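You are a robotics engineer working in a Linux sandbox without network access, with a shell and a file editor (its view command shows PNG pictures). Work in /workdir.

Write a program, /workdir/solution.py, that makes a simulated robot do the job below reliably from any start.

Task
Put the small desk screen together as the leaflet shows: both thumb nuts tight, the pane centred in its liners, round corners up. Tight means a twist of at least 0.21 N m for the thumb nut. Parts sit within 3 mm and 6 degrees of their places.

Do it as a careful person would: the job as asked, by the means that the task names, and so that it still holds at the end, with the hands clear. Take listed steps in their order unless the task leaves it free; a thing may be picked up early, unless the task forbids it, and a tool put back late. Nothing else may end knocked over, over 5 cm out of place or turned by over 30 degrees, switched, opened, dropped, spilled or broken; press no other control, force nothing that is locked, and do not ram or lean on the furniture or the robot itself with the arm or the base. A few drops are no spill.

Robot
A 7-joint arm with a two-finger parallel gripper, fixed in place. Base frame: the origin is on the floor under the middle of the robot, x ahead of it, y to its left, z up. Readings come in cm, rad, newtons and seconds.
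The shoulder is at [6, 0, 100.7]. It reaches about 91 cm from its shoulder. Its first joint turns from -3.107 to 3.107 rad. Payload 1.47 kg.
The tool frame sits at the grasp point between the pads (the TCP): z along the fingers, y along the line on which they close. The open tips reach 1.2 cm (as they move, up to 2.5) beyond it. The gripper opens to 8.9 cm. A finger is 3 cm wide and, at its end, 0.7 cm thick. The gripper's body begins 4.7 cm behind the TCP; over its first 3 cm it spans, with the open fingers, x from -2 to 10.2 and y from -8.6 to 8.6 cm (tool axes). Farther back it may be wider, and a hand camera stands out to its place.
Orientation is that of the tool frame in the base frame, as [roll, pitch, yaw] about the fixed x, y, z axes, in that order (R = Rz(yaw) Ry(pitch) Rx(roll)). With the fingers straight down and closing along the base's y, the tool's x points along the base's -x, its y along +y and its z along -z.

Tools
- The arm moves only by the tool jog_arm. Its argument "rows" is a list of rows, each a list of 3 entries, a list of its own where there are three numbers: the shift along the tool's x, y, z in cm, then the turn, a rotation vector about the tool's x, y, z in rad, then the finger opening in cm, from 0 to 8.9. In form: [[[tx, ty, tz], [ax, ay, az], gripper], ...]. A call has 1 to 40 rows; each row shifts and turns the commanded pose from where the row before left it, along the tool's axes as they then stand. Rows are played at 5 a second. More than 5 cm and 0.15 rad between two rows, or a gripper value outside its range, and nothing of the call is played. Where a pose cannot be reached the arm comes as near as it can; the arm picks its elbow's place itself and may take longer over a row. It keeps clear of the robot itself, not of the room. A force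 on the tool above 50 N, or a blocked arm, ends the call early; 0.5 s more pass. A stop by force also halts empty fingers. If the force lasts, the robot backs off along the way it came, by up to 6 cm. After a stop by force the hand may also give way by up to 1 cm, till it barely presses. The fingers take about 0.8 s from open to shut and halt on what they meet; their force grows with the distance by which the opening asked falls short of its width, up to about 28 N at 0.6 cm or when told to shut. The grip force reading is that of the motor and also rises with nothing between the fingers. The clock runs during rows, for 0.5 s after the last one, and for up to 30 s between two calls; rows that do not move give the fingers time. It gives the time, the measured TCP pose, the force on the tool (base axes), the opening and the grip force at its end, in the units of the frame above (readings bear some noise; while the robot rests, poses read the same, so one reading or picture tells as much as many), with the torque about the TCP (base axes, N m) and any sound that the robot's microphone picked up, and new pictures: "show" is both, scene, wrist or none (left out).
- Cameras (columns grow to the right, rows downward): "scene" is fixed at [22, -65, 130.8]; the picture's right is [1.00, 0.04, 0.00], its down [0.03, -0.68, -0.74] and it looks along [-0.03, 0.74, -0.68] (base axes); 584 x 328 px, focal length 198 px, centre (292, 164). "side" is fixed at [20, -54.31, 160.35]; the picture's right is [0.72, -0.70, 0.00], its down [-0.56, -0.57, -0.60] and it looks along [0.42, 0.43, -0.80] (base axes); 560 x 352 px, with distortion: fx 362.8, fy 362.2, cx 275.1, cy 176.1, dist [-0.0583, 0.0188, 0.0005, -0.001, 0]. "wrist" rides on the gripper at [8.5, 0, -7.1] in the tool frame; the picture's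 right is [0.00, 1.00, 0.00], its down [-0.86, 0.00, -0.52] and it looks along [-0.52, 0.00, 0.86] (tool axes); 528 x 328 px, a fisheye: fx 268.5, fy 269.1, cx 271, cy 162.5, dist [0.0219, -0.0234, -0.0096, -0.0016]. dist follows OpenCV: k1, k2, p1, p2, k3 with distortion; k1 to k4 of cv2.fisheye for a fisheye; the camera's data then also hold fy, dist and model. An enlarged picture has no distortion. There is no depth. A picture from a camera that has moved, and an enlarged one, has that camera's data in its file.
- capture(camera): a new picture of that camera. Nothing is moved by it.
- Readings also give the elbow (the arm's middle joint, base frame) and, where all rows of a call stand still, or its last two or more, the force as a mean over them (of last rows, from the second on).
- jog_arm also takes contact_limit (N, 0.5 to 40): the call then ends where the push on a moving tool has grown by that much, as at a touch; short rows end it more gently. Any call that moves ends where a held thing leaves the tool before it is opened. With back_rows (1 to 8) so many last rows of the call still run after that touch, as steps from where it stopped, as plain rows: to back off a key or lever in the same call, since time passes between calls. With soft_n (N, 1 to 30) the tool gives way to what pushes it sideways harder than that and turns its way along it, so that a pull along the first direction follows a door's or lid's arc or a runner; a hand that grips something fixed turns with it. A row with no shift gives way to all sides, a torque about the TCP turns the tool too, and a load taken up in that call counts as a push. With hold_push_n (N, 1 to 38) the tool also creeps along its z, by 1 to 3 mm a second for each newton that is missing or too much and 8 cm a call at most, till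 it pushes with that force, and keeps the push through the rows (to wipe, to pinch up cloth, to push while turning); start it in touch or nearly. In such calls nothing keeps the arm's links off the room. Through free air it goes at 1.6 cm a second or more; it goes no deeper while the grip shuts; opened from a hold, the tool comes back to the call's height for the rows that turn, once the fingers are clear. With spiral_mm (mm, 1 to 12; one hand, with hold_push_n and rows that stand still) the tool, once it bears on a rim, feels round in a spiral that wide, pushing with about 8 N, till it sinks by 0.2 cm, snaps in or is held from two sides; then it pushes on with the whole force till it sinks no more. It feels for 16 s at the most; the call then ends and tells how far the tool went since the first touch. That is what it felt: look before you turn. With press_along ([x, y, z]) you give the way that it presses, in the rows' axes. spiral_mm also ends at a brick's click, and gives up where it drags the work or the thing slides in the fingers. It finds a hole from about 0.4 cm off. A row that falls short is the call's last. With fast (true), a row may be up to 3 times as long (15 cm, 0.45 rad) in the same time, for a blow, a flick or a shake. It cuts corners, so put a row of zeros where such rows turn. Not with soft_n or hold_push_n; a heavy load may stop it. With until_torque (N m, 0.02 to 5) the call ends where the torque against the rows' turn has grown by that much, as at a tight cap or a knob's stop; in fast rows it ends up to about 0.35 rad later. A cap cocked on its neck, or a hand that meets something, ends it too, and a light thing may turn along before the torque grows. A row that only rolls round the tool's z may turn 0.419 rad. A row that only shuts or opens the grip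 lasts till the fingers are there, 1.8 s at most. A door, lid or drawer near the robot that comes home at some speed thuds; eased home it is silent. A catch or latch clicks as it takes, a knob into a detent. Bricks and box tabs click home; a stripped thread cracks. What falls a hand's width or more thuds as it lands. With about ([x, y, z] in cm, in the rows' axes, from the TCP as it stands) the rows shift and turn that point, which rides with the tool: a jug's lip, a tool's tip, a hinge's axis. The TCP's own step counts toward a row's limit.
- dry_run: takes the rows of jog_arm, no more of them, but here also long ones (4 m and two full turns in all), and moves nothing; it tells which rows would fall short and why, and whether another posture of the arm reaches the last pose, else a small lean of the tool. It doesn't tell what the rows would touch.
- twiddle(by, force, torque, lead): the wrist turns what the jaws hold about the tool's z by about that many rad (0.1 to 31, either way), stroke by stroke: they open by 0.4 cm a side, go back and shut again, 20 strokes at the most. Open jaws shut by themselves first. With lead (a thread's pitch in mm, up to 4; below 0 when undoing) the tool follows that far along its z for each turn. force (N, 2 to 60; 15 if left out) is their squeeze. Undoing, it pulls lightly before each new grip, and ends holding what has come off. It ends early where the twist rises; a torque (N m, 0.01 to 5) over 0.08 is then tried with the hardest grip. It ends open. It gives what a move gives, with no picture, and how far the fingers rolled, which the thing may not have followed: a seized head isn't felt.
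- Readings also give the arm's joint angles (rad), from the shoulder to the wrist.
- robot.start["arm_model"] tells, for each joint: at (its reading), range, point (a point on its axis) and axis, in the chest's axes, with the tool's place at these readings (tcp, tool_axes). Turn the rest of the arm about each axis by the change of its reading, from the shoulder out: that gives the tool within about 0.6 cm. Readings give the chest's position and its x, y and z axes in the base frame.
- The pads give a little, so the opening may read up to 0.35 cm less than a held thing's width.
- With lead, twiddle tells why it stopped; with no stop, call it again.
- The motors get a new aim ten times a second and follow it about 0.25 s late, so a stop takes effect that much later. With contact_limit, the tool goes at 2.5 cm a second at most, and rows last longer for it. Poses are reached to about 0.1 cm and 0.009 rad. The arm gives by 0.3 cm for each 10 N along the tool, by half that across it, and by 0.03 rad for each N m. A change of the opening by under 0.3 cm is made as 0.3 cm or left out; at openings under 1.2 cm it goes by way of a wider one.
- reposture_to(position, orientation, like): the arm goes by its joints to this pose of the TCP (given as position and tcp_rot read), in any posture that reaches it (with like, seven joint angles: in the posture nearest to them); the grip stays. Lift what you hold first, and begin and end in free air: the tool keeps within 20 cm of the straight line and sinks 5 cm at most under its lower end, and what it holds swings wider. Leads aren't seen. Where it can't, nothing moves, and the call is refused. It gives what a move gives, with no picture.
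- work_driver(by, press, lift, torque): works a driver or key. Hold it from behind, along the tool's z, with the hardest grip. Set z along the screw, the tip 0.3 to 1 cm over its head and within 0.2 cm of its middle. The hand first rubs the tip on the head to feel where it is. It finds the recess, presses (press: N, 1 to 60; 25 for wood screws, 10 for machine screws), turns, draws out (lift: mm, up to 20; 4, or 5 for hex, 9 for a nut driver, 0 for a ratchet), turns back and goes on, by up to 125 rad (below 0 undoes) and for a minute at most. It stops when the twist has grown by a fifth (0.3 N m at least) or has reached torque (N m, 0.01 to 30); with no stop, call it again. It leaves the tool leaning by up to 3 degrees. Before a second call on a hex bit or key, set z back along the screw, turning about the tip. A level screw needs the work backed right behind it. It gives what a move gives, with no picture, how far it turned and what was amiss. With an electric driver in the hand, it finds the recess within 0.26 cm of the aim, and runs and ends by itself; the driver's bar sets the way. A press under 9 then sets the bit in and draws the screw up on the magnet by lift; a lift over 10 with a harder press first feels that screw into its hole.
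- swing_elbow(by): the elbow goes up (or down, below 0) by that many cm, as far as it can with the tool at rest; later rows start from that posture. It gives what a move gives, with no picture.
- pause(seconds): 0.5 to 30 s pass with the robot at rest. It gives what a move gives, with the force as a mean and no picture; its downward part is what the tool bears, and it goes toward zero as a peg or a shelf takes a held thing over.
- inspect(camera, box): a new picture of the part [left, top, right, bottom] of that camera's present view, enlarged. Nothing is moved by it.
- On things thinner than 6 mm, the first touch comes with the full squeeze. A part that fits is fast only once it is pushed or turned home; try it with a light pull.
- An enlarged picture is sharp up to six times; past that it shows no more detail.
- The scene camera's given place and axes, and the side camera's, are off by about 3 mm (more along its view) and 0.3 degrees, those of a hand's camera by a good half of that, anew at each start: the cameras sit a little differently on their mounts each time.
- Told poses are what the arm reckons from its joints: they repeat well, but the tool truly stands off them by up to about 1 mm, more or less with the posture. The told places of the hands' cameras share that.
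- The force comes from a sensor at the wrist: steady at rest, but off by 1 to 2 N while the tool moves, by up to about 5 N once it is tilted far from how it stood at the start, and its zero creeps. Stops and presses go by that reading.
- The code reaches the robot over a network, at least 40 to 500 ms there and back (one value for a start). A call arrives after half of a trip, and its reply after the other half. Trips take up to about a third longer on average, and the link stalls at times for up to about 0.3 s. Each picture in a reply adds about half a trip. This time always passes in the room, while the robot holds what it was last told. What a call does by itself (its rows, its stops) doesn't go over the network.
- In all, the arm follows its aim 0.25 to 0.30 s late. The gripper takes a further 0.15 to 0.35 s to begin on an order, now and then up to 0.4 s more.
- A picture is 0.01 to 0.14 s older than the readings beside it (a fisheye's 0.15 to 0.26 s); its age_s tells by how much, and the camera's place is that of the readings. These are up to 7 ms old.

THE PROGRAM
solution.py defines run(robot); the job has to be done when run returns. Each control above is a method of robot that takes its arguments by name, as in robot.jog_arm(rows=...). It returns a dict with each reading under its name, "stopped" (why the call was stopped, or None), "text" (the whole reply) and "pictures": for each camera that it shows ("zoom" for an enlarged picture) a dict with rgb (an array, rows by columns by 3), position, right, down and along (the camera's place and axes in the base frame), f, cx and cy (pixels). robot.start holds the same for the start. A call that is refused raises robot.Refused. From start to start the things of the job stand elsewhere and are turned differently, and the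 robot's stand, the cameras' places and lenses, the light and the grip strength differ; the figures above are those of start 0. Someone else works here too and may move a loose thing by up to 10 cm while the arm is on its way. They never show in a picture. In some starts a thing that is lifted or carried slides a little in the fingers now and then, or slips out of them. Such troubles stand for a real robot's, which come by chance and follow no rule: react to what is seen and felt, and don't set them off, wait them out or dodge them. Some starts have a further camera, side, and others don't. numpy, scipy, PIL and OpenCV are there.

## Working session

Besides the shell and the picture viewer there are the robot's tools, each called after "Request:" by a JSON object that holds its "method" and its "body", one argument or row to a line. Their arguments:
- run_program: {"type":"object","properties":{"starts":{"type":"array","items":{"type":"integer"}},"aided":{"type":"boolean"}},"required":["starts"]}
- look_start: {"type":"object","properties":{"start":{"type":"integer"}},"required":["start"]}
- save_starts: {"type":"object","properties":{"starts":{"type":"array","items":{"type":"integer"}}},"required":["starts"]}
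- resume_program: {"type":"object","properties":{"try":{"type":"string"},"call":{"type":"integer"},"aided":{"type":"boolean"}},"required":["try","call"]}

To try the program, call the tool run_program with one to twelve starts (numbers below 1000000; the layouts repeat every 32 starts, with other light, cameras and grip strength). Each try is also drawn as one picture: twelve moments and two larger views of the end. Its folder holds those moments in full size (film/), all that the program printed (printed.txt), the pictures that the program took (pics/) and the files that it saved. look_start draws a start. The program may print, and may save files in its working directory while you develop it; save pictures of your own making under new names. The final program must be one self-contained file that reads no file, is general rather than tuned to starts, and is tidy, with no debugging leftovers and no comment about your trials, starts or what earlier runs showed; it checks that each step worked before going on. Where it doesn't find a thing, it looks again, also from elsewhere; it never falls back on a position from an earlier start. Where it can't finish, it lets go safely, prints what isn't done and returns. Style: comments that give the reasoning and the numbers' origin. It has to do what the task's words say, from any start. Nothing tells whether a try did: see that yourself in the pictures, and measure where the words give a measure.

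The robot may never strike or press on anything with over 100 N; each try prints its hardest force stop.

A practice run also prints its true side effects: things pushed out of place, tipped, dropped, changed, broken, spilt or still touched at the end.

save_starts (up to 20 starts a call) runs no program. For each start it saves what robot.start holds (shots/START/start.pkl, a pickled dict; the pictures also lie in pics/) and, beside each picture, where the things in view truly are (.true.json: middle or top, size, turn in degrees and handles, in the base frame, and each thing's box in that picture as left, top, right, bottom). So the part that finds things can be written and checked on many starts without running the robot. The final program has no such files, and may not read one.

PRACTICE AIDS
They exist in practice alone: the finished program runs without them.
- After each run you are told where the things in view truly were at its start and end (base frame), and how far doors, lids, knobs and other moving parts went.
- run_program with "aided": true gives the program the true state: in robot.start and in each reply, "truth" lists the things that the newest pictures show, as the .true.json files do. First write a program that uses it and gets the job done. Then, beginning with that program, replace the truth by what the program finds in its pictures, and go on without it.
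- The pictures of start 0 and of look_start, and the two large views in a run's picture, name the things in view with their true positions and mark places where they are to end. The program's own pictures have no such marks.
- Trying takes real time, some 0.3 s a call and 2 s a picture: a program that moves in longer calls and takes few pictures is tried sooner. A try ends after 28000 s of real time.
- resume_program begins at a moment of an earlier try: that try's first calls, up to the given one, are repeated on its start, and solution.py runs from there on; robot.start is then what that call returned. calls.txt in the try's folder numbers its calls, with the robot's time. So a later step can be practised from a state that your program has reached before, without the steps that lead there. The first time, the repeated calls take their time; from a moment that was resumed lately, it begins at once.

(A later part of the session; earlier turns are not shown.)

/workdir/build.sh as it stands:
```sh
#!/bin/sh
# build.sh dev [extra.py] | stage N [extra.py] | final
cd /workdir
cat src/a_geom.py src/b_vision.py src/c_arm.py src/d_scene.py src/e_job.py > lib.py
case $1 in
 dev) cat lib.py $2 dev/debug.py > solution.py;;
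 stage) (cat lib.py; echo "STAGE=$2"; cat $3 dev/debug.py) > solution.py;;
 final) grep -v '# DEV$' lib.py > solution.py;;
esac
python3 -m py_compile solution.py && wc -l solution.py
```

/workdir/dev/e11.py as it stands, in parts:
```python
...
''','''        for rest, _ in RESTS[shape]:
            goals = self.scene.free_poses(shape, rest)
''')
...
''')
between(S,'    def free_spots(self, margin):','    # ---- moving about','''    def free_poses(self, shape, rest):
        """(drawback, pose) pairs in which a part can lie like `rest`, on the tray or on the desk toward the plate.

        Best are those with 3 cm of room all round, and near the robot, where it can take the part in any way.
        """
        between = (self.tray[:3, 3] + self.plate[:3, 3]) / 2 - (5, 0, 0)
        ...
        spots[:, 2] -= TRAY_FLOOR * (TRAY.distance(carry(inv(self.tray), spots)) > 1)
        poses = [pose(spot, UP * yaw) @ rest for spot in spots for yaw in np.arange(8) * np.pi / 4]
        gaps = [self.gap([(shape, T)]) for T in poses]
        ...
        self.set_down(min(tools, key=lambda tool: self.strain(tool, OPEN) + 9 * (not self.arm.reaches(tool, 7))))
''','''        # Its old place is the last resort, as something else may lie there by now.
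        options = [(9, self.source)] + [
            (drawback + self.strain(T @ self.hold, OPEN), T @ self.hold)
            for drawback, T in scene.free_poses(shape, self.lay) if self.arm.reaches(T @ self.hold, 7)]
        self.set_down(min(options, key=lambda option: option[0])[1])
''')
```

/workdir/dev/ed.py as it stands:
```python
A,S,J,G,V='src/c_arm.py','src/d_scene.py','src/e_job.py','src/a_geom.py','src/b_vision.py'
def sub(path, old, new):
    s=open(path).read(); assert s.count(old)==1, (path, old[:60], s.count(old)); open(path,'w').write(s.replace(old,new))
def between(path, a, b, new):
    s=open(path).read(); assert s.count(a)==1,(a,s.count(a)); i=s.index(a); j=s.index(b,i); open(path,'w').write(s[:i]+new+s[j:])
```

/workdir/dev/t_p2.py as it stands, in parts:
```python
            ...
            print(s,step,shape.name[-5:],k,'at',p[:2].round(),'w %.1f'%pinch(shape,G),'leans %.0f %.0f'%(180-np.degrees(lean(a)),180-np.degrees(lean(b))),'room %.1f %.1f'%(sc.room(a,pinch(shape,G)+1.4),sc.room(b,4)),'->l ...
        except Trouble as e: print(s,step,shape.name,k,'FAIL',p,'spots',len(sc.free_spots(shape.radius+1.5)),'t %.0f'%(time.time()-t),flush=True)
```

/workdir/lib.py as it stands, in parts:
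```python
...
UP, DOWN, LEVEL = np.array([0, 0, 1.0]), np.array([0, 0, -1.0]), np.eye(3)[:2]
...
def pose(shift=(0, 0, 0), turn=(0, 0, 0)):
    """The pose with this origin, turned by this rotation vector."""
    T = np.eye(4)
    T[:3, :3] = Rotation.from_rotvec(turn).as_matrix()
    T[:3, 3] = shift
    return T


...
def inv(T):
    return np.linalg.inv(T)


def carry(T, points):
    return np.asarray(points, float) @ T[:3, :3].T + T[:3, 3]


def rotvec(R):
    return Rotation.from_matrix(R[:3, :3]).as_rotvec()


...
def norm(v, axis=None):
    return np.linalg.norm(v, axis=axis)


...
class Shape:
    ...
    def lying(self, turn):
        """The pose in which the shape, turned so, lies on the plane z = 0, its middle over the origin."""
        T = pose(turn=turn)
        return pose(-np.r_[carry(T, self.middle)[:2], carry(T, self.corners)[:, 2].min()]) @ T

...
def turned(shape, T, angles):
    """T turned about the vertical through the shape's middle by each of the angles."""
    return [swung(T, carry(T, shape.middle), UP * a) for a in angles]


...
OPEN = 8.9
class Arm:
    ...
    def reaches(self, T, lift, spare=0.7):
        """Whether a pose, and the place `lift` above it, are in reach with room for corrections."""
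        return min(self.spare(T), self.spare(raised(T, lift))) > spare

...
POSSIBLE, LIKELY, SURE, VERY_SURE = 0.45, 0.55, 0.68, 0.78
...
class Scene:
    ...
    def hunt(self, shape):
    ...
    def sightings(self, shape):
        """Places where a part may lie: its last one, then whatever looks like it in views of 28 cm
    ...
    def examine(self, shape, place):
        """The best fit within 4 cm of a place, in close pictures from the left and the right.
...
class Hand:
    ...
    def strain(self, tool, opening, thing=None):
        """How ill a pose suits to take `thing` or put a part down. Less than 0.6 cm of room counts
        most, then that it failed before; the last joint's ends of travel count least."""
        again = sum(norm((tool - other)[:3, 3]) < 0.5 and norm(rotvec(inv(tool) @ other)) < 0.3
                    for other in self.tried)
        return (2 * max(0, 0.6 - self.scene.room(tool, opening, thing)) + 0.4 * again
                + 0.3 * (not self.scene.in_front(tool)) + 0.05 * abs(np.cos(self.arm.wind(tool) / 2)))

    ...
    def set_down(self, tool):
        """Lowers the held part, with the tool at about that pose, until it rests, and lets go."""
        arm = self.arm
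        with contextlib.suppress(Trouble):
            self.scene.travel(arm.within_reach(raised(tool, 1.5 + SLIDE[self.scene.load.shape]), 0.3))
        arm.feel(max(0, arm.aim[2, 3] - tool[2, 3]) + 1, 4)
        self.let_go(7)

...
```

```bash
cd /workdir && python3 - <<'EOF'
s=open('dev/e11.py').read()
s=s.replace("goals = self.scene.free_poses(shape, rest)","goals = self.scene.free_poses(shape, turned(shape, rest, np.arange(8) * np.pi / 4))")
s=s.replace('''def free_poses(self, shape, rest):
        """(drawback, pose) pairs in which a part can lie like `rest`, on the tray or on the desk toward the plate.

        Best are those with 3 cm of room all round, and near the robot, where it can take the part in any way.
''','''def free_poses(self, shape, rests):
        """(drawback, pose) pairs for a part in one of its `rests`, on the tray or on the desk toward the plate.

        Best are those with 3 cm of room all round, and near the robot, where it can take the part in any way.
''')
s=s.replace("poses = [pose(spot, UP * yaw) @ rest for spot in spots for yaw in np.arange(8) * np.pi / 4]","poses = [pose(spot) @ rest for spot in spots for rest in rests]")
s=s.replace('''        # Its old place is the last resort, as something else may lie there by now.
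        options = [(9, self.source)] + [
            (drawback + self.strain(T @ self.hold, OPEN), T @ self.hold)
            for drawback, T in scene.free_poses(shape, self.lay) if self.arm.reaches(T @ self.hold, 7)]
        self.set_down(min(options, key=lambda option: option[0])[1])
''','''        rest = shape.lying(rotvec(self.source @ inv(self.hold)))
        options = [(drawback + self.strain(T @ self.hold, OPEN), T @ self.hold)
                   for drawback, T in scene.free_poses(shape, [rest]) if self.arm.reaches(T @ self.hold, 7)]
        # Its old place is the last resort, as something else may lie there by now.
        self.set_down(min(options, key=lambda option: option[0], default=(0, self.source))[1])
''')
s+='''
between(S,'    def hunt(self, shape):','                if fit and','\'\'    def hunt(self, shape):
        examined = []
        for share, place in self.sightings(shape):
            # A place is examined anew only for a clearly better sighting.
            if all(norm((place - other)[:2]) > 2 or share > before + 0.1 for before, other in examined):
                examined.append((share, place))
                fit = self.examine(shape, place)
\'\'\')
sub(S,\'\'\'        """Places where a part may lie: its last one, then whatever looks like it in views of 28 cm
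        squares round there, of the tray and the plate, and farther and farther off."""
\'\'\',\'\'\'        """(share, place) pairs where a part may lie: its last place, then whatever looks like it in views
        of 28 cm squares round there, of the tray and the plate, and farther and farther off."""
\'\'\')
sub(S,"        yield near\\n","        yield POSSIBLE, near\\n")
sub(S,"yield from (carry(fit.pose, shape.middle) for fit in fits[:2] if fit.share > LIKELY)","yield from ((fit.share, carry(fit.pose, shape.middle)) for fit in fits[:2] if fit.share > LIKELY)")
'''
open('dev/e11.py','w').write(s)
EOF
python3 dev/e11.py && ./build.sh dev && sed -i "s/,'spots',len(sc.free_spots(shape.radius+1.5))//" dev/t_p2.py && (timeout 560 python3 dev/t_p2.py 0 2 '[(0,1),(1,3),(0,4)]' > o1.txt 2>&1 &); timeout 560 python3 dev/t_p2.py 1 2 '[(0,2),(0,3),(1,4)]' > o2.txt; sleep 8; cat o1.txt o2.txt | sort -k4,4 -k1,1n | cut -c1-110
```

```text
1900 solution.py
0 0 clamp 1 at [74.  9.] w 3.8 leans 34 59 room 0.6 2.7 ->lean 0 [71.  8. 79.] t 1
2 0 clamp 1 at [62. 16.] w 3.8 leans 34 59 room 0.7 2.1 ->lean 0 [48.  7. 78.] t 0
4 0 clamp 1 at [67. 17.] w 3.8 leans 34 59 room 1.4 2.3 ->lean 0 [52.  4. 78.] t 1
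6 0 clamp 1 at [57.  7.] w 3.9 leans 22 71 room 1.6 1.3 ->lean 0 [ 44. -10.  78.] t 1
8 0 clamp 1 at [ 68. -15.] w 4.1 leans 1 1 room 0.6 2.0 ->lean 93 [46. -5. 77.] t 3
10 0 clamp 1 at [66.  7.] w 3.9 leans 18 75 room 0.5 0.6 ->lean 0 [48.  0. 78.] t 0
12 0 clamp 1 at [74.  8.] w 4.1 leans 1 1 room 0.5 3.5 ->lean 93 [56. -1. 77.] t 2
14 0 clamp 1 at [65. 19.] w 4.1 leans 30 63 room 0.5 1.8 ->lean 0 [66. 25. 79.] t 0
16 0 clamp 1 at [ 71. -11.] w 4.1 leans 2 2 room 1.9 4.7 ->lean 93 [56. -1. 77.] t 2
18 0 clamp 1 at [63. 16.] w 3.9 leans 18 75 room 0.5 1.8 ->lean 0 [49.  2. 78.] t 0
20 0 clamp 1 at [ 73. -18.] w 4.1 leans 1 1 room 0.8 4.0 ->lean 93 [57. -5. 77.] t 2
22 0 clamp 1 at [66. -5.] w 4.1 leans 34 59 room 1.0 0.8 ->lean 0 [69.  8. 78.] t 0
24 0 clamp 1 at [56.  9.] w 4.1 leans 30 63 room 0.6 1.2 ->lean 0 [42. 10. 78.] t 0
26 0 clamp 1 at [60. 11.] w 3.7 leans 14 79 room -0.3 0.8 ->lean 0 [ 42. -11.  78.] t 0
28 0 clamp 1 at [69. 15.] w 4.1 leans 30 63 room 0.7 2.1 ->lean 0 [55. -1. 78.] t 1
30 0 clamp 1 at [61. 19.] w 4.1 leans 57 36 room 0.4 1.9 ->lean 0 [64. 24. 79.] t 0
1 0 clamp 2 at [67. 10.] w 4.1 leans 57 36 room 0.4 3.1 ->lean 0 [54.  2. 78.] t 1
3 0 clamp 2 at [69. 15.] w 4.0 leans 5 5 room 0.5 3.4 ->lean 93 [ 53. -13.  77.] t 2
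5 0 clamp 2 at [64. 11.] w 4.1 leans 34 59 room 0.1 2.2 ->lean 0 [49.  4. 78.] t 1
7 0 clamp 2 at [64. 20.] w 3.7 leans 14 79 room -0.1 0.6 ->lean 0 [47.  1. 78.] t 0
9 0 clamp 2 at [70.  7.] w 4.1 leans 34 59 room 0.1 2.3 ->lean 0 [55.  2. 78.] t 1
11 0 clamp 2 at [64.  8.] w 4.1 leans 30 63 room 0.6 4.1 ->lean 0 [ 49. -12.  78.] t 0
13 0 clamp 2 at [65.  5.] w 3.9 leans 26 67 room 2.4 3.1 ->lean 0 [47. -6. 78.] t 0
15 0 clamp 2 at [64. -7.] w 3.9 leans 26 67 room 1.0 1.5 ->lean 0 [53.  3. 78.] t 0
17 0 clamp 2 at [67. 29.] w 4.1 leans 34 59 room 0.1 1.1 ->lean 0 [53. -0. 78.] t 0
19 0 clamp 2 at [69. 13.] w 4.1 leans 30 63 room 0.5 1.5 ->lean 0 [52.  3. 78.] t 1
21 0 clamp 2 at [70. 19.] w 4.1 leans 30 63 room 0.6 6.3 ->lean 0 [53. -3. 78.] t 0
23 0 clamp 2 at [75. 18.] w 4.1 leans 3 3 room 0.4 3.6 ->lean 93 [55.  1. 77.] t 2
25 0 clamp 2 at [68. 22.] w 4.1 leans 34 59 room 0.6 2.6 ->lean 0 [52. -2. 78.] t 0
27 0 clamp 2 at [69. 19.] w 4.1 leans 1 1 room 0.6 2.7 ->lean 93 [50.  2. 77.] t 2
29 0 clamp 2 at [66. 19.] w 3.9 leans 30 63 room 1.1 2.1 ->lean 0 [47.  8. 78.] t 1
31 0 clamp 2 at [62. 20.] w 3.6 leans 18 75 room 0.7 3.3 ->lean 0 [49. -8. 78.] t 0
0 1 clamp 3 at [73. 14.] w 3.3 leans 28 71 room 0.9 1.0 ->lean 0 [71. 17. 79.] t 1
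1 0 clamp 3 at [ 67. -13.] w 3.3 leans 32 67 room 0.7 2.9 ->lean 0 [54. -2. 78.] t 0
2 1 clamp 3 at [68. 28.] w 3.3 leans 63 36 room -0.4 1.6 ->lean 0 [48. -9. 78.] t 1
3 0 clamp 3 at [66. -4.] w 3.3 leans 28 71 room 0.9 1.5 ->lean 0 [ 53. -13.  78.] t 0
4 1 clamp 3 at [66. 20.] w 3.3 leans 24 75 room 0.6 1.7 ->lean 0 [52.  0. 78.] t 1
5 0 clamp 3 at [63.  6.] w 3.4 leans 32 67 room 1.0 1.7 ->lean 0 [49. -0. 78.] t 0
6 1 clamp 3 at [ 61. -25.] w 3.4 leans 32 67 room 0.4 1.1 ->lean 0 [44. -6. 78.] t 1
7 0 clamp 3 at [61. 11.] w 3.4 leans 32 67 room -0.2 0.8 ->lean 0 [47.  1. 78.] t 0
8 1 clamp 3 at [ 51. -27.] w 3.4 leans 32 67 room 1.2 3.0 ->lean 0 [46. -5. 78.] t 1
9 0 clamp 3 at [71. 14.] w 3.4 leans 32 67 room 0.7 2.6 ->lean 0 [55. -2. 78.] t 1
10 1 clamp 3 at [57. -4.] w 3.4 leans 32 67 room 0.6 2.5 ->lean 0 [48.  0. 78.] t 1
11 0 clamp 3 at [63. 11.] w 3.4 leans 67 32 room 0.4 0.9 ->lean 0 [ 49. -12.  78.] t 0
12 1 clamp 3 at [72. 20.] w 3.4 leans 32 67 room 1.2 1.5 ->lean 0 [56. -1. 78.] t 1
13 0 clamp 3 at [ 62. -14.] w 3.4 leans 32 67 room 0.5 0.9 ->lean 0 [47. -6. 78.] t 0
14 1 clamp 3 at [64.  2.] w 3.3 leans 36 63 room -0.0 1.9 ->lean 0 [49. -2. 78.] t 0
15 0 clamp 3 at [ 61. -12.] w 3.4 leans 32 67 room 1.0 0.8 ->lean 0 [53. -1. 78.] t 0
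16 1 clamp 3 at [74.  3.] w 3.4 leans 67 32 room 1.0 4.3 ->lean 0 [56. -1. 78.] t 1
17 0 clamp 3 at [67.  7.] w 3.3 leans 28 71 room 0.6 1.2 ->lean 0 [53. -0. 78.] t 0
18 1 clamp 3 at [64. 27.] w 3.4 leans 0 0 room 0.7 3.9 ->lean 99 [49.  2. 79.] t 3
19 0 clamp 3 at [67. 16.] w 3.4 leans 67 32 room 0.4 0.8 ->lean 0 [52. -1. 78.] t 1
20 1 clamp 3 at [74.  7.] w 3.3 leans 0 0 room 0.8 3.7 ->lean 99 [57. -1. 79.] t 3
21 0 clamp 3 at [70. 12.] w 3.4 leans 32 67 room 0.9 1.0 ->lean 0 [53. -3. 78.] t 0
22 1 clamp 3 at [69. 22.] w 3.4 leans 32 67 room 1.5 1.2 ->lean 0 [68. 22. 79.] t 0
23 0 clamp 3 at [69. 21.] w 3.3 leans 63 36 room 0.6 3.9 ->lean 0 [55.  1. 78.] t 0
24 1 clamp 3 at [52. -2.] w 3.3 leans 24 75 room -2.1 0.6 ->lean 0 [42. -2. 78.] t 1
25 0 clamp 3 at [67. 29.] w 3.3 leans 28 71 room -0.7 1.0 ->lean 0 [52. -2. 78.] t 0
26 1 clamp 3 at [56.  4.] w 3.4 leans 32 67 room 0.7 1.0 ->lean 0 [42. -7. 78.] t 0
27 0 clamp 3 at [65. 22.] w 3.3 leans 24 75 room -0.7 0.9 ->lean 0 [50.  2. 78.] t 0
28 1 clamp 3 at [71. 14.] w 3.4 leans 32 67 room 0.4 1.8 ->lean 0 [55. -1. 78.] t 1
29 0 clamp 3 at [66. 19.] w 3.3 leans 32 67 room 0.4 1.0 ->lean 0 [47.  8. 78.] t 0
30 1 clamp 3 at [63. 15.] w 3.3 leans 28 71 room 0.2 0.7 ->lean 0 [64. 27. 79.] t 1
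31 0 clamp 3 at [63. 16.] w 3.3 leans 32 67 room 0.2 1.1 ->lean 0 [49. -8. 78.] t 0
0 0 clamp 4 at [67.  1.] w 3.4 leans 1 1 room 1.8 1.8 ->lean 136 [55.  0. 76.] t 3
1 1 clamp 4 at [68. -6.] w 3.4 leans 1 1 room 2.6 3.8 ->lean 136 [54.  2. 76.] t 3
2 0 clamp 4 at [59. -1.] w 3.4 leans 1 1 room 2.7 2.1 ->lean 136 [48.  7. 76.] t 2
3 1 clamp 4 at [62. -1.] w 3.4 leans 0 0 room 1.0 2.4 ->lean 136 [ 53. -13.  76.] t 3
4 0 clamp 4 at [65. 14.] w 3.4 leans 0 0 room 1.3 5.0 ->lean 136 [52.  4. 76.] t 3
5 1 clamp 4 at [ 64. -16.] w 3.4 leans 1 1 room 2.6 4.6 ->lean 136 [49. -0. 76.] t 3
6 0 clamp 4 at [59. -1.] w 3.4 leans 0 0 room 2.6 3.3 ->lean 136 [ 44. -14.  76.] t 3
7 1 clamp 4 at [63. 19.] w 3.4 leans 4 4 room 2.4 4.3 ->lean 136 [47.  1. 76.] t 3
8 0 clamp 4 at [ 67. -11.] w 3.4 leans 0 0 room 1.1 4.7 ->lean 136 [46. -9. 76.] t 3
9 1 clamp 4 at [69. 11.] w 3.4 leans 1 1 room 2.3 3.4 ->lean 136 [55.  2. 76.] t 3
10 0 clamp 4 at [67.  5.] w 3.4 leans 1 1 room 2.9 4.0 ->lean 136 [48.  0. 76.] t 3
11 1 clamp 4 at [ 67. -11.] w 3.4 leans 0 0 room 2.9 3.8 ->lean 136 [ 49. -12.  76.] t 3
12 0 clamp 4 at [70. -5.] w 3.4 leans 1 1 room 0.8 5.8 ->lean 136 [56. -1. 76.] t 2
13 1 clamp 4 at [59. 21.] w 3.4 leans 0 0 room 1.7 2.0 ->lean 136 [47. -6. 76.] t 2
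14 0 clamp 4 at [66. 23.] w 3.4 leans 1 1 room 3.3 2.0 ->lean 136 [49. -2. 76.] t 2
15 1 clamp 4 at [73. 19.] w 3.4 leans 1 1 room 2.2 4.7 ->lean 136 [53.  3. 76.] t 3
16 0 clamp 4 at [68. -5.] w 3.4 leans 1 1 room 2.6 6.8 ->lean 136 [56. -1. 76.] t 2
17 1 clamp 4 at [68. -6.] w 3.4 leans 0 0 room 2.7 4.1 ->lean 136 [53.  4. 76.] t 3
18 0 clamp 4 at [65. 29.] w 3.4 leans 0 0 room 2.4 3.9 ->lean 136 [49.  2. 76.] t 3
19 1 clamp 4 at [ 59. -17.] w 3.4 leans 1 1 room 0.7 4.9 ->lean 136 [52. -1. 76.] t 3
20 0 clamp 4 at [72.  7.] w 3.4 leans 0 0 room 2.2 3.9 ->lean 136 [57. -1. 76.] t 3
21 1 clamp 4 at [71. 25.] w 3.4 leans 1 1 room 2.3 3.1 ->lean 136 [53.  5. 76.] t 3
22 0 clamp 4 at [ 68. -11.] w 3.4 leans 0 0 room 2.6 1.7 ->lean 136 [53. 16. 76.] t 2
23 1 clamp 4 at [ 66. -13.] w 3.4 leans 0 0 room 0.7 5.6 ->lean 136 [55.  1. 76.] t 3
24 0 clamp 4 at [57. 28.] w 3.4 leans 0 0 room 2.9 3.7 ->lean 136 [42.  2. 76.] t 3
25 1 clamp 4 at [63. 18.] w 3.4 leans 1 1 room 1.2 2.0 ->lean 136 [52. -2. 76.] t 3
26 0 clamp 4 at [ 53. -23.] w 3.4 leans 0 0 room 2.7 3.9 ->lean 136 [42. -3. 76.] t 2
27 1 clamp 4 at [63. 31.] w 3.4 leans 1 1 room 3.1 3.5 ->lean 136 [50.  2. 76.] t 3
28 0 clamp 4 at [ 73. -21.] w 3.4 leans 0 0 room 0.7 6.7 ->lean 136 [55. -1. 76.] t 2
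29 1 clamp 4 at [64. 36.] w 3.4 leans 4 4 room 3.1 3.2 ->lean 136 [47.  4. 76.] t 3
30 0 clamp 4 at [60. 23.] w 3.4 leans 1 1 room 1.3 2.4 ->lean 136 [63.  9. 76.] t 3
31 1 clamp 4 at [63. 18.] w 3.4 leans 1 1 room 4.3 3.9 ->lean 136 [49. -8. 76.] t 3
```

```bash
cd /workdir && ls && wc -l src/*.py && cat build.sh && cat sm.sh
```

```text
__pycache__
a.png
b.png
b1.png
b2.png
build.sh
c.png
dev
ev.sh
lg.sh
lib.py
ls.txt
lsstart.py
o1.txt
o2.txt
pics
runs
shots
side0.png
side1.png
sm.sh
solution.py
src
src_v1
src_v2
src_v3
src_v4
src_v5
src_v6
start0
t.py
tr.sh
v.png
v2.png
  304 src/a_geom.py
  278 src/b_vision.py
  205 src/c_arm.py
  349 src/d_scene.py
  711 src/e_job.py
 1847 total
#!/bin/sh
# build.sh dev [extra.py] | stage N [extra.py] | final
cd /workdir
cat src/a_geom.py src/b_vision.py src/c_arm.py src/d_scene.py src/e_job.py > lib.py
case $1 in
 dev) cat lib.py $2 dev/debug.py > solution.py;;
 stage) (cat lib.py; echo "STAGE=$2"; cat $3 dev/debug.py) > solution.py;;
 final) grep -v '# DEV$' lib.py > solution.py;;
esac
python3 -m py_compile solution.py && wc -l solution.py
#!/bin/sh
# sm.sh NNN: summary of a batch
for d in /workdir/runs/$1_*; do printf "== ${d##*/} g$(grep -h -o ' g=[0-9.]*' $d/log.txt | cut -d= -f2 | sort -n | tail -1) tw$(grep -c twid $d/log.txt): "; grep -h 'Trouble:\|Stopped\|Error\|together\|PANE off\|HOP\|turn up' $d/log.txt | grep -v 'raise ' | sed 's/: stopped in row.*//; s/ yaw.*//' | cut -c1-110 | awk '/HOP/{printf "%.1f ", $NF; next} {printf "[%s] ", $0}' | tr -s ' '; echo; done
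```

```bash
cd /workdir && cat src/a_geom.py
```

```text
"""Puts the desk screen together in the leaflet's order: clamps, thumb nuts, liners, pane.

Things are found with the hand's camera alone, by fitting the edges of their shapes to its pictures.
That camera sits some millimetres off its told place, more than the parts' play allows, so it is first
set right by its view of the fingers. A held part and the place where it goes are both measured with
the hand turned the same way, and what is left of the error cancels. Each part is lowered by feel, let
go and looked at, and put right if need be. One that was moved or has slipped out is looked for anew,
and stood up if it has fallen over. Lengths are in cm, angles in rad.
"""
import collections
import contextlib
import functools
import itertools

import cv2
import numpy as np
from scipy.spatial import ConvexHull
from scipy.spatial.transform import Rotation


class Trouble(Exception):
    """A step did not work; the message says what was seen or felt."""


class Lost(Trouble):
    """A thing was looked for all over the desk, in vain."""


# ------------------------------------------------------------------ poses (4 x 4, cm)

UP, DOWN, LEVEL = np.array([0, 0, 1.0]), np.array([0, 0, -1.0]), np.eye(3)[:2]
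QUARTER, FULL = np.pi / 2, 2 * np.pi


def pose(shift=(0, 0, 0), turn=(0, 0, 0)):
    """The pose with this origin, turned by this rotation vector."""
    T = np.eye(4)
    T[:3, :3] = Rotation.from_rotvec(turn).as_matrix()
    T[:3, 3] = shift
    return T


def flat(x, y, z, yaw):
    return pose((x, y, z), (0, 0, yaw))


def raised(T, height):
    return pose((0, 0, height)) @ T


def swung(T, point, turn):
    """T turned about a point by a rotation vector, both of the base frame."""
    return pose(point, turn) @ pose(-np.asarray(point)) @ T


def inv(T):
    return np.linalg.inv(T)


def carry(T, points):
    return np.asarray(points, float) @ T[:3, :3].T + T[:3, 3]


def rotvec(R):
    return Rotation.from_matrix(R[:3, :3]).as_rotvec()


def heading(R):
    """The part of a rotation that is about the vertical."""
    return np.arctan2(R[1, 0] - R[0, 1], R[0, 0] + R[1, 1])


def lean(T):
    """Angle between a pose's z axis and the vertical."""
    return np.arccos(np.clip(T[2, 2], -1, 1))


def wrap(angle):
    return (angle + np.pi) % (2 * np.pi) - np.pi


def norm(v, axis=None):
    return np.linalg.norm(v, axis=axis)


# ------------------------------------------------------------------ shapes

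def box(x0, x1, y0, y1, z0, z1):
    return np.array([[x, y, z] for x in (x0, x1) for y in (y0, y1) for z in (z0, z1)], float)


def prism(half_width, profile):
    """A (y, z) profile drawn out along x."""
    return np.array([[x, y, z] for x in (-half_width, half_width) for y, z in profile], float)


def circle(radius, z, centre=(0, 0), n=24):
    a = np.arange(n) * 2 * np.pi / n
    return np.c_[centre[0] + radius * np.cos(a), centre[1] + radius * np.sin(a), np.full(n, z)]


class Shape:
    """A rigid thing as a union of convex solids, with sample points along its edges.

    `rims` are (points, normal) pairs: the mouths of holes, which show as edges on a face.
    """

    def __init__(self, name, solids, rims=(), spacing=0.15):
        self.name = name
        self.solids = [np.asarray(s, float) for s in solids]
        self.corners = np.vstack(self.solids)
        self.middle = (self.corners.min(0) + self.corners.max(0)) / 2
        self.radius = norm(self.corners - self.middle, 1).max()
        self.planes, edges = [], []
        for solid in self.solids:
            hull = ConvexHull(solid)
            self.planes.append(np.unique(hull.equations.round(5), axis=0))
            for f, (corners, neighbours) in enumerate(zip(hull.simplices, hull.neighbors)):
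                for k, g in enumerate(neighbours):
                    n1, n2 = hull.equations[f, :3], hull.equations[g, :3]
                    if g > f and n1 @ n2 < 0.9995:
                        edges.append((*solid[np.delete(corners, k)], n1, n2, n1 @ n2 < 0.8))
        for points, normal in rims:
            edges += [(a, b, normal, normal, True) for a, b in zip(points, np.roll(points, 1, 0))]
        rows = []
        for a, b, n1, n2, sharp in edges:
            count = max(1, round(norm(b - a) / spacing))
            rows += [np.r_[a + (b - a) * (k + 0.5) / count, (b - a) / norm(b - a), n1, n2, sharp]
                     for k in range(count)]
        rows = np.array(rows)
        rows = rows[~self._seam(rows)]
        self.points, self.tangents = rows[:, 0:3], rows[:, 3:6]
        self.sides, self.sharp = (rows[:, 6:9], rows[:, 9:12]), rows[:, 12] > 0

    def _seam(self, rows):
        """Where two solids meet flush the union has no edge: half a ring round it is inside."""
        n1, n2 = rows[:, 6:9], rows[:, 9:12]
        across = np.cross(rows[:, 3:6], n1)
        angles = (np.arange(24) + 0.5) * np.pi / 12
        inside = np.mean([self.distance(rows[:, :3] + 0.02 * (np.cos(a) * n1 + np.sin(a) * across)) < 0
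                          for a in angles], 0)
        bent = (n1 * n2).sum(1) < 0.8
        return (inside > 0.95) | (bent & (abs(inside - 0.5) < 0.03))

    def distance(self, points):
        """How far points lie outside the shape at least; below 0 inside it."""
        return np.min([(points @ p[:, :3].T + p[:, 3]).max(1) for p in self.planes], 0)

    def frame(self, T, margin):
        """The corners of a box round the shape at pose T, `margin` wider on each side."""
        low, high = self.corners.min(0) - (margin, margin, 0), self.corners.max(0) + margin
        return carry(T, box(*np.c_[low, high].ravel()))

    def lying(self, turn):
        """The pose in which the shape, turned so, lies on the plane z = 0, its middle over the origin."""
        T = pose(turn=turn)
        return pose(-np.r_[carry(T, self.middle)[:2], carry(T, self.corners)[:, 2].min()]) @ T

    def hides(self, points, eye, margin):
        """Which sight lines from `points` to `eye` pass through the shape, grown by `margin`."""
        hidden = np.zeros(len(points), bool)
        for p in self.planes:
            rate = (eye - points) @ p[:, :3].T
            cut = -(points @ p[:, :3].T + p[:, 3] - margin) / np.where(abs(rate) < 1e-9, 1e-9, rate)
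            enter = np.where(rate <= -1e-9, cut, 0).max(1).clip(0)
            leave = np.where(rate > -1e-9, cut, 1).min(1).clip(max=1)
            hidden |= enter < leave
        return hidden

    def outline(self, eye):
        """Indices of the edge samples that show from `eye` (given in the shape's frame)."""
        front1, front2 = (((eye - self.points) * n).sum(1) > 0 for n in self.sides)
        chosen = np.flatnonzero((front1 != front2) | (front1 & self.sharp))
        return chosen[~self.hides(self.points[chosen], eye, -0.02)]


class Lines:
    """Straight edges that always show, given by their ends; they are fitted like a shape's."""

    def __init__(self, ends):
        ends = np.array(ends, float)
        self.points = np.vstack([np.linspace(a, b, 12) for a, b in ends])
        self.tangents = np.repeat([(b - a) / norm(b - a) for a, b in ends], 12, 0)
        self.middle = self.points.mean(0)

    def outline(self, _):
        return np.arange(len(self.points))


# The sizes below were measured on the parts, by fitting these shapes to enlarged pictures
# from all round; the outer sizes agree with the listed ones. z = 0 is the underside.

# Clamp: origin in the hole, y from the hole to the slot, x along the slot.
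FLANGE, SLOT_Y, SLOT_FLOOR, CLAMP_TOP = 0.8, 5.8, 2.8, 6.4
CLAMP = Shape(
    "clamp",
    [box(-1.69, 1.69, -1.39, 8.0, 0, 0.78), box(-1.64, 1.64, 5.07, 6.53, 0.78, 2.77)]
    + [[[sx * w, SLOT_Y + sy * y, z] for sx in (-1, 1)
        for w, y, z in ((1.64, 0.73, 0.78), (1.64, 2.18, 0.78), (1.385, 0.73, 6.38), (1.385, 1.275, 6.38))]
       for sy in (-1, 1)]
    + [box(sx * 1.17, sx * 1.39, SLOT_Y + sy * 0.47, SLOT_Y + sy * 0.73, 2.77, 5.79)
       for sx in (-1, 1) for sy in (-1, 1)],
    rims=[(circle(0.485, 0.78, n=40), UP), (circle(0.485, 0, n=40), DOWN)])

# Thumb nut: a knurled disc on a collar.
NUT_TOP = 1.6
NUT = Shape(
    "thumb nut",
    [np.vstack([circle(1.41, 0.5, n=40), circle(1.41, 1.5, n=40), circle(1.31, NUT_TOP, n=40)]),
     np.vstack([circle(0.9, 0), circle(0.9, 0.5)])],
    rims=[(circle(0.43, NUT_TOP, n=40), UP), (circle(1.31, NUT_TOP, n=40), UP),
          (circle(0.43, 0, n=40), DOWN)], spacing=0.25)

# Liner: a U along x with a thick, flared lip on each wall.
LINER_TOP, LINER_FLOOR = 4.52, 0.36
LINER = Shape(
    "liner",
    [prism(1.1, [(s * y, z) for s in (-1, 1) for y, z in ((0.51, 0), (0.675, 0.165), (0.675, LINER_FLOOR))])]
    + [box(-1.1, 1.1, s * 0.333, s * 0.675, LINER_FLOOR, 3.69) for s in (-1, 1)]
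    + [prism(1.1, [(s * 0.333, 3.69), (s * 0.95, 3.69), (s * 0.95, LINER_TOP), (s * 0.55, LINER_TOP),
                   (s * 0.333, 4.15)]) for s in (-1, 1)], spacing=0.12)

# The fingers squash it by 4 % of its length.
PINCHED_LINER = Shape("liner", [solid * (0.96, 1, 1) for solid in LINER.solids], spacing=0.12)

# Foot plate: x along it, the studs at -y, two guide ribs behind each stud.
PLATE_TOP, STUD_X, STUD_Y = 0.6, 10.0, -3.39
SEATS = [flat(s * STUD_X, STUD_Y, PLATE_TOP, 0) for s in (-1, 1)]
STUD_TOP = 2.2
PIN = np.vstack([circle(0.4, 0), circle(0.4, 2.03), circle(0.3, STUD_TOP)])
PLATE = Shape(
    "foot plate",
    [box(-16.96, 16.96, -5.87, 5.87, 0, PLATE_TOP)] + [carry(seat, PIN) for seat in SEATS]
    + [carry(seat, box(s * 1.84, s * 2.17, 3.64, 7.86, 0, 0.27)) for seat in SEATS for s in (-1, 1)],
    spacing=0.3)

# The part of a stud that stands out of a clamp, in the clamp's frame.
STUD = Shape("stud", [np.maximum(PIN, (-1, -1, FLANGE))], spacing=0.08)

# Pane: x along it, origin in the middle of its lower edge, the round corners on top.
PANE_HALF, PANE_TOP, PANE_ROUND = 15.0, 17.0, 3.0
PANE_SIDE = [(PANE_HALF, 0)] + [(PANE_HALF - PANE_ROUND * (1 - np.cos(a)), PANE_TOP - PANE_ROUND * (1 - np.sin(a)))
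                                for a in np.linspace(0, np.pi / 2, 9)]
PANE = Shape("pane", [[[s * x, y, z] for s in (-1, 1) for y in (-0.3, 0.3) for x, z in PANE_SIDE]], spacing=0.4)

# Tray: only its outline is fitted. The rim, which is in the fingers' way, stands on the tray's floor.
TRAY_FLOOR = 0.4
TRAY = Shape("tray", [box(-12, 12, -11, 11, 0, 1.1)], spacing=0.5)
RIM = Shape("rim", [side for s in (-1, 1) for side in (box(s * 11.6, s * 12, -11, 11, 0, 0.7),
                                                       box(-12, 12, s * 10.6, s * 11, 0, 0.7))], spacing=0.3)

# The ways in which the small parts can lie, upright first: on the broad faces of their hulls. With
# each goes the turn about the vertical after which it looks the same again.
RESTS = {shape: [(shape.lying(turn), period) for turn, period in ways] for shape, ways in {
    CLAMP: [((0, 0, 0), FULL), ((0, 1.62, 0), FULL), ((0, -1.62, 0), FULL), ((-1.73, 0, 0), FULL),
            ((2.38, 0, 0), FULL)],
    NUT: [((0, 0, 0), 0), ((QUARTER, 0, 0), FULL), ((np.pi, 0, 0), 0)],
    LINER: [((0, 0, 0), np.pi), ((1.49, 0, 0), FULL), ((0, QUARTER, 0), FULL), ((np.pi, 0, 0), np.pi)],
}.items()}


def joined(name, parts):
    """(shape, pose) pairs as one shape."""
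    return Shape(name, [carry(T, solid) for shape, T in parts for solid in shape.solids], spacing=0.25)


def fingertip(width):
    """How far the tips reach beyond the TCP: they swing on 5.5 cm links, from 1.2 to 2.5 cm."""
    return np.sqrt(5.5 ** 2 - (width / 2 - 0.9) ** 2) - 3.0


@functools.lru_cache
def fingers(width):
    """The two fingers with their knuckles, in the tool frame."""
    tip, inner = fingertip(width), width / 2
    sections = [(0.75, 1.55, tip), (1.4, 1.6, tip - 3.5), (2.1, 1.9, tip - 4.6), (4.5, 1.9, tip - 7.5)]
    return Shape("fingers", [[[sx * half, side * (inner + y), z] for thick, half, z in pair
                              for sx in (-1, 1) for y in (0, thick)]
                             for pair in zip(sections, sections[1:]) for side in (-1, 1)], spacing=1.0)


def finger_outline(width):
    """What the hand's camera sees of the wide open fingers against the desk: on each, the pad's
    end and far side, and the end and the two-stepped back of the plate that carries it."""
    return Lines([[(x, side * (width / 2 + y), z) for x, y, z in line] for side in (-1, 1) for line in (
        ((-1.2, 0, 1.04), (1.2, 0, 1.04)), ((-1.39, 0, -2.2), (-1.39, 0, 0.8)),
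        ((1.5, 0.25, 1.06), (1.5, 0.6, 1.06)), ((1.5, 0.76, -0.1), (1.5, 0.76, 1)),
        ((1.5, 0.85, -2.2), (1.5, 0.85, -0.7)))])


# The gripper's body with the camera on its +x side, and the forearm's end behind it.
BODY = Shape("hand", [box(-2, 2, -8.6, 8.6, -7.7, -4.7), box(-4.5, 4.5, -6, 6, -25, -7.7),
                      box(0, 10.5, -4.5, 4.5, -12, -4.7)], spacing=1.0)


def lowest(shape, T):
    return carry(T, shape.corners)[:, 2].min()


def grasp(tips, side, width, tilt=0.0):
    """The tool's pose in a part's frame: fingers down with their tips at `tips`, the camera toward
    the bearing `side`. A `tilt` above 0 leans the hand over to the camera's side."""
    return (pose(tips, UP * side) @ pose(turn=(np.pi, 0, 0)) @ pose(turn=(0, -tilt, 0))
            @ pose((0, 0, -fingertip(width))))
```

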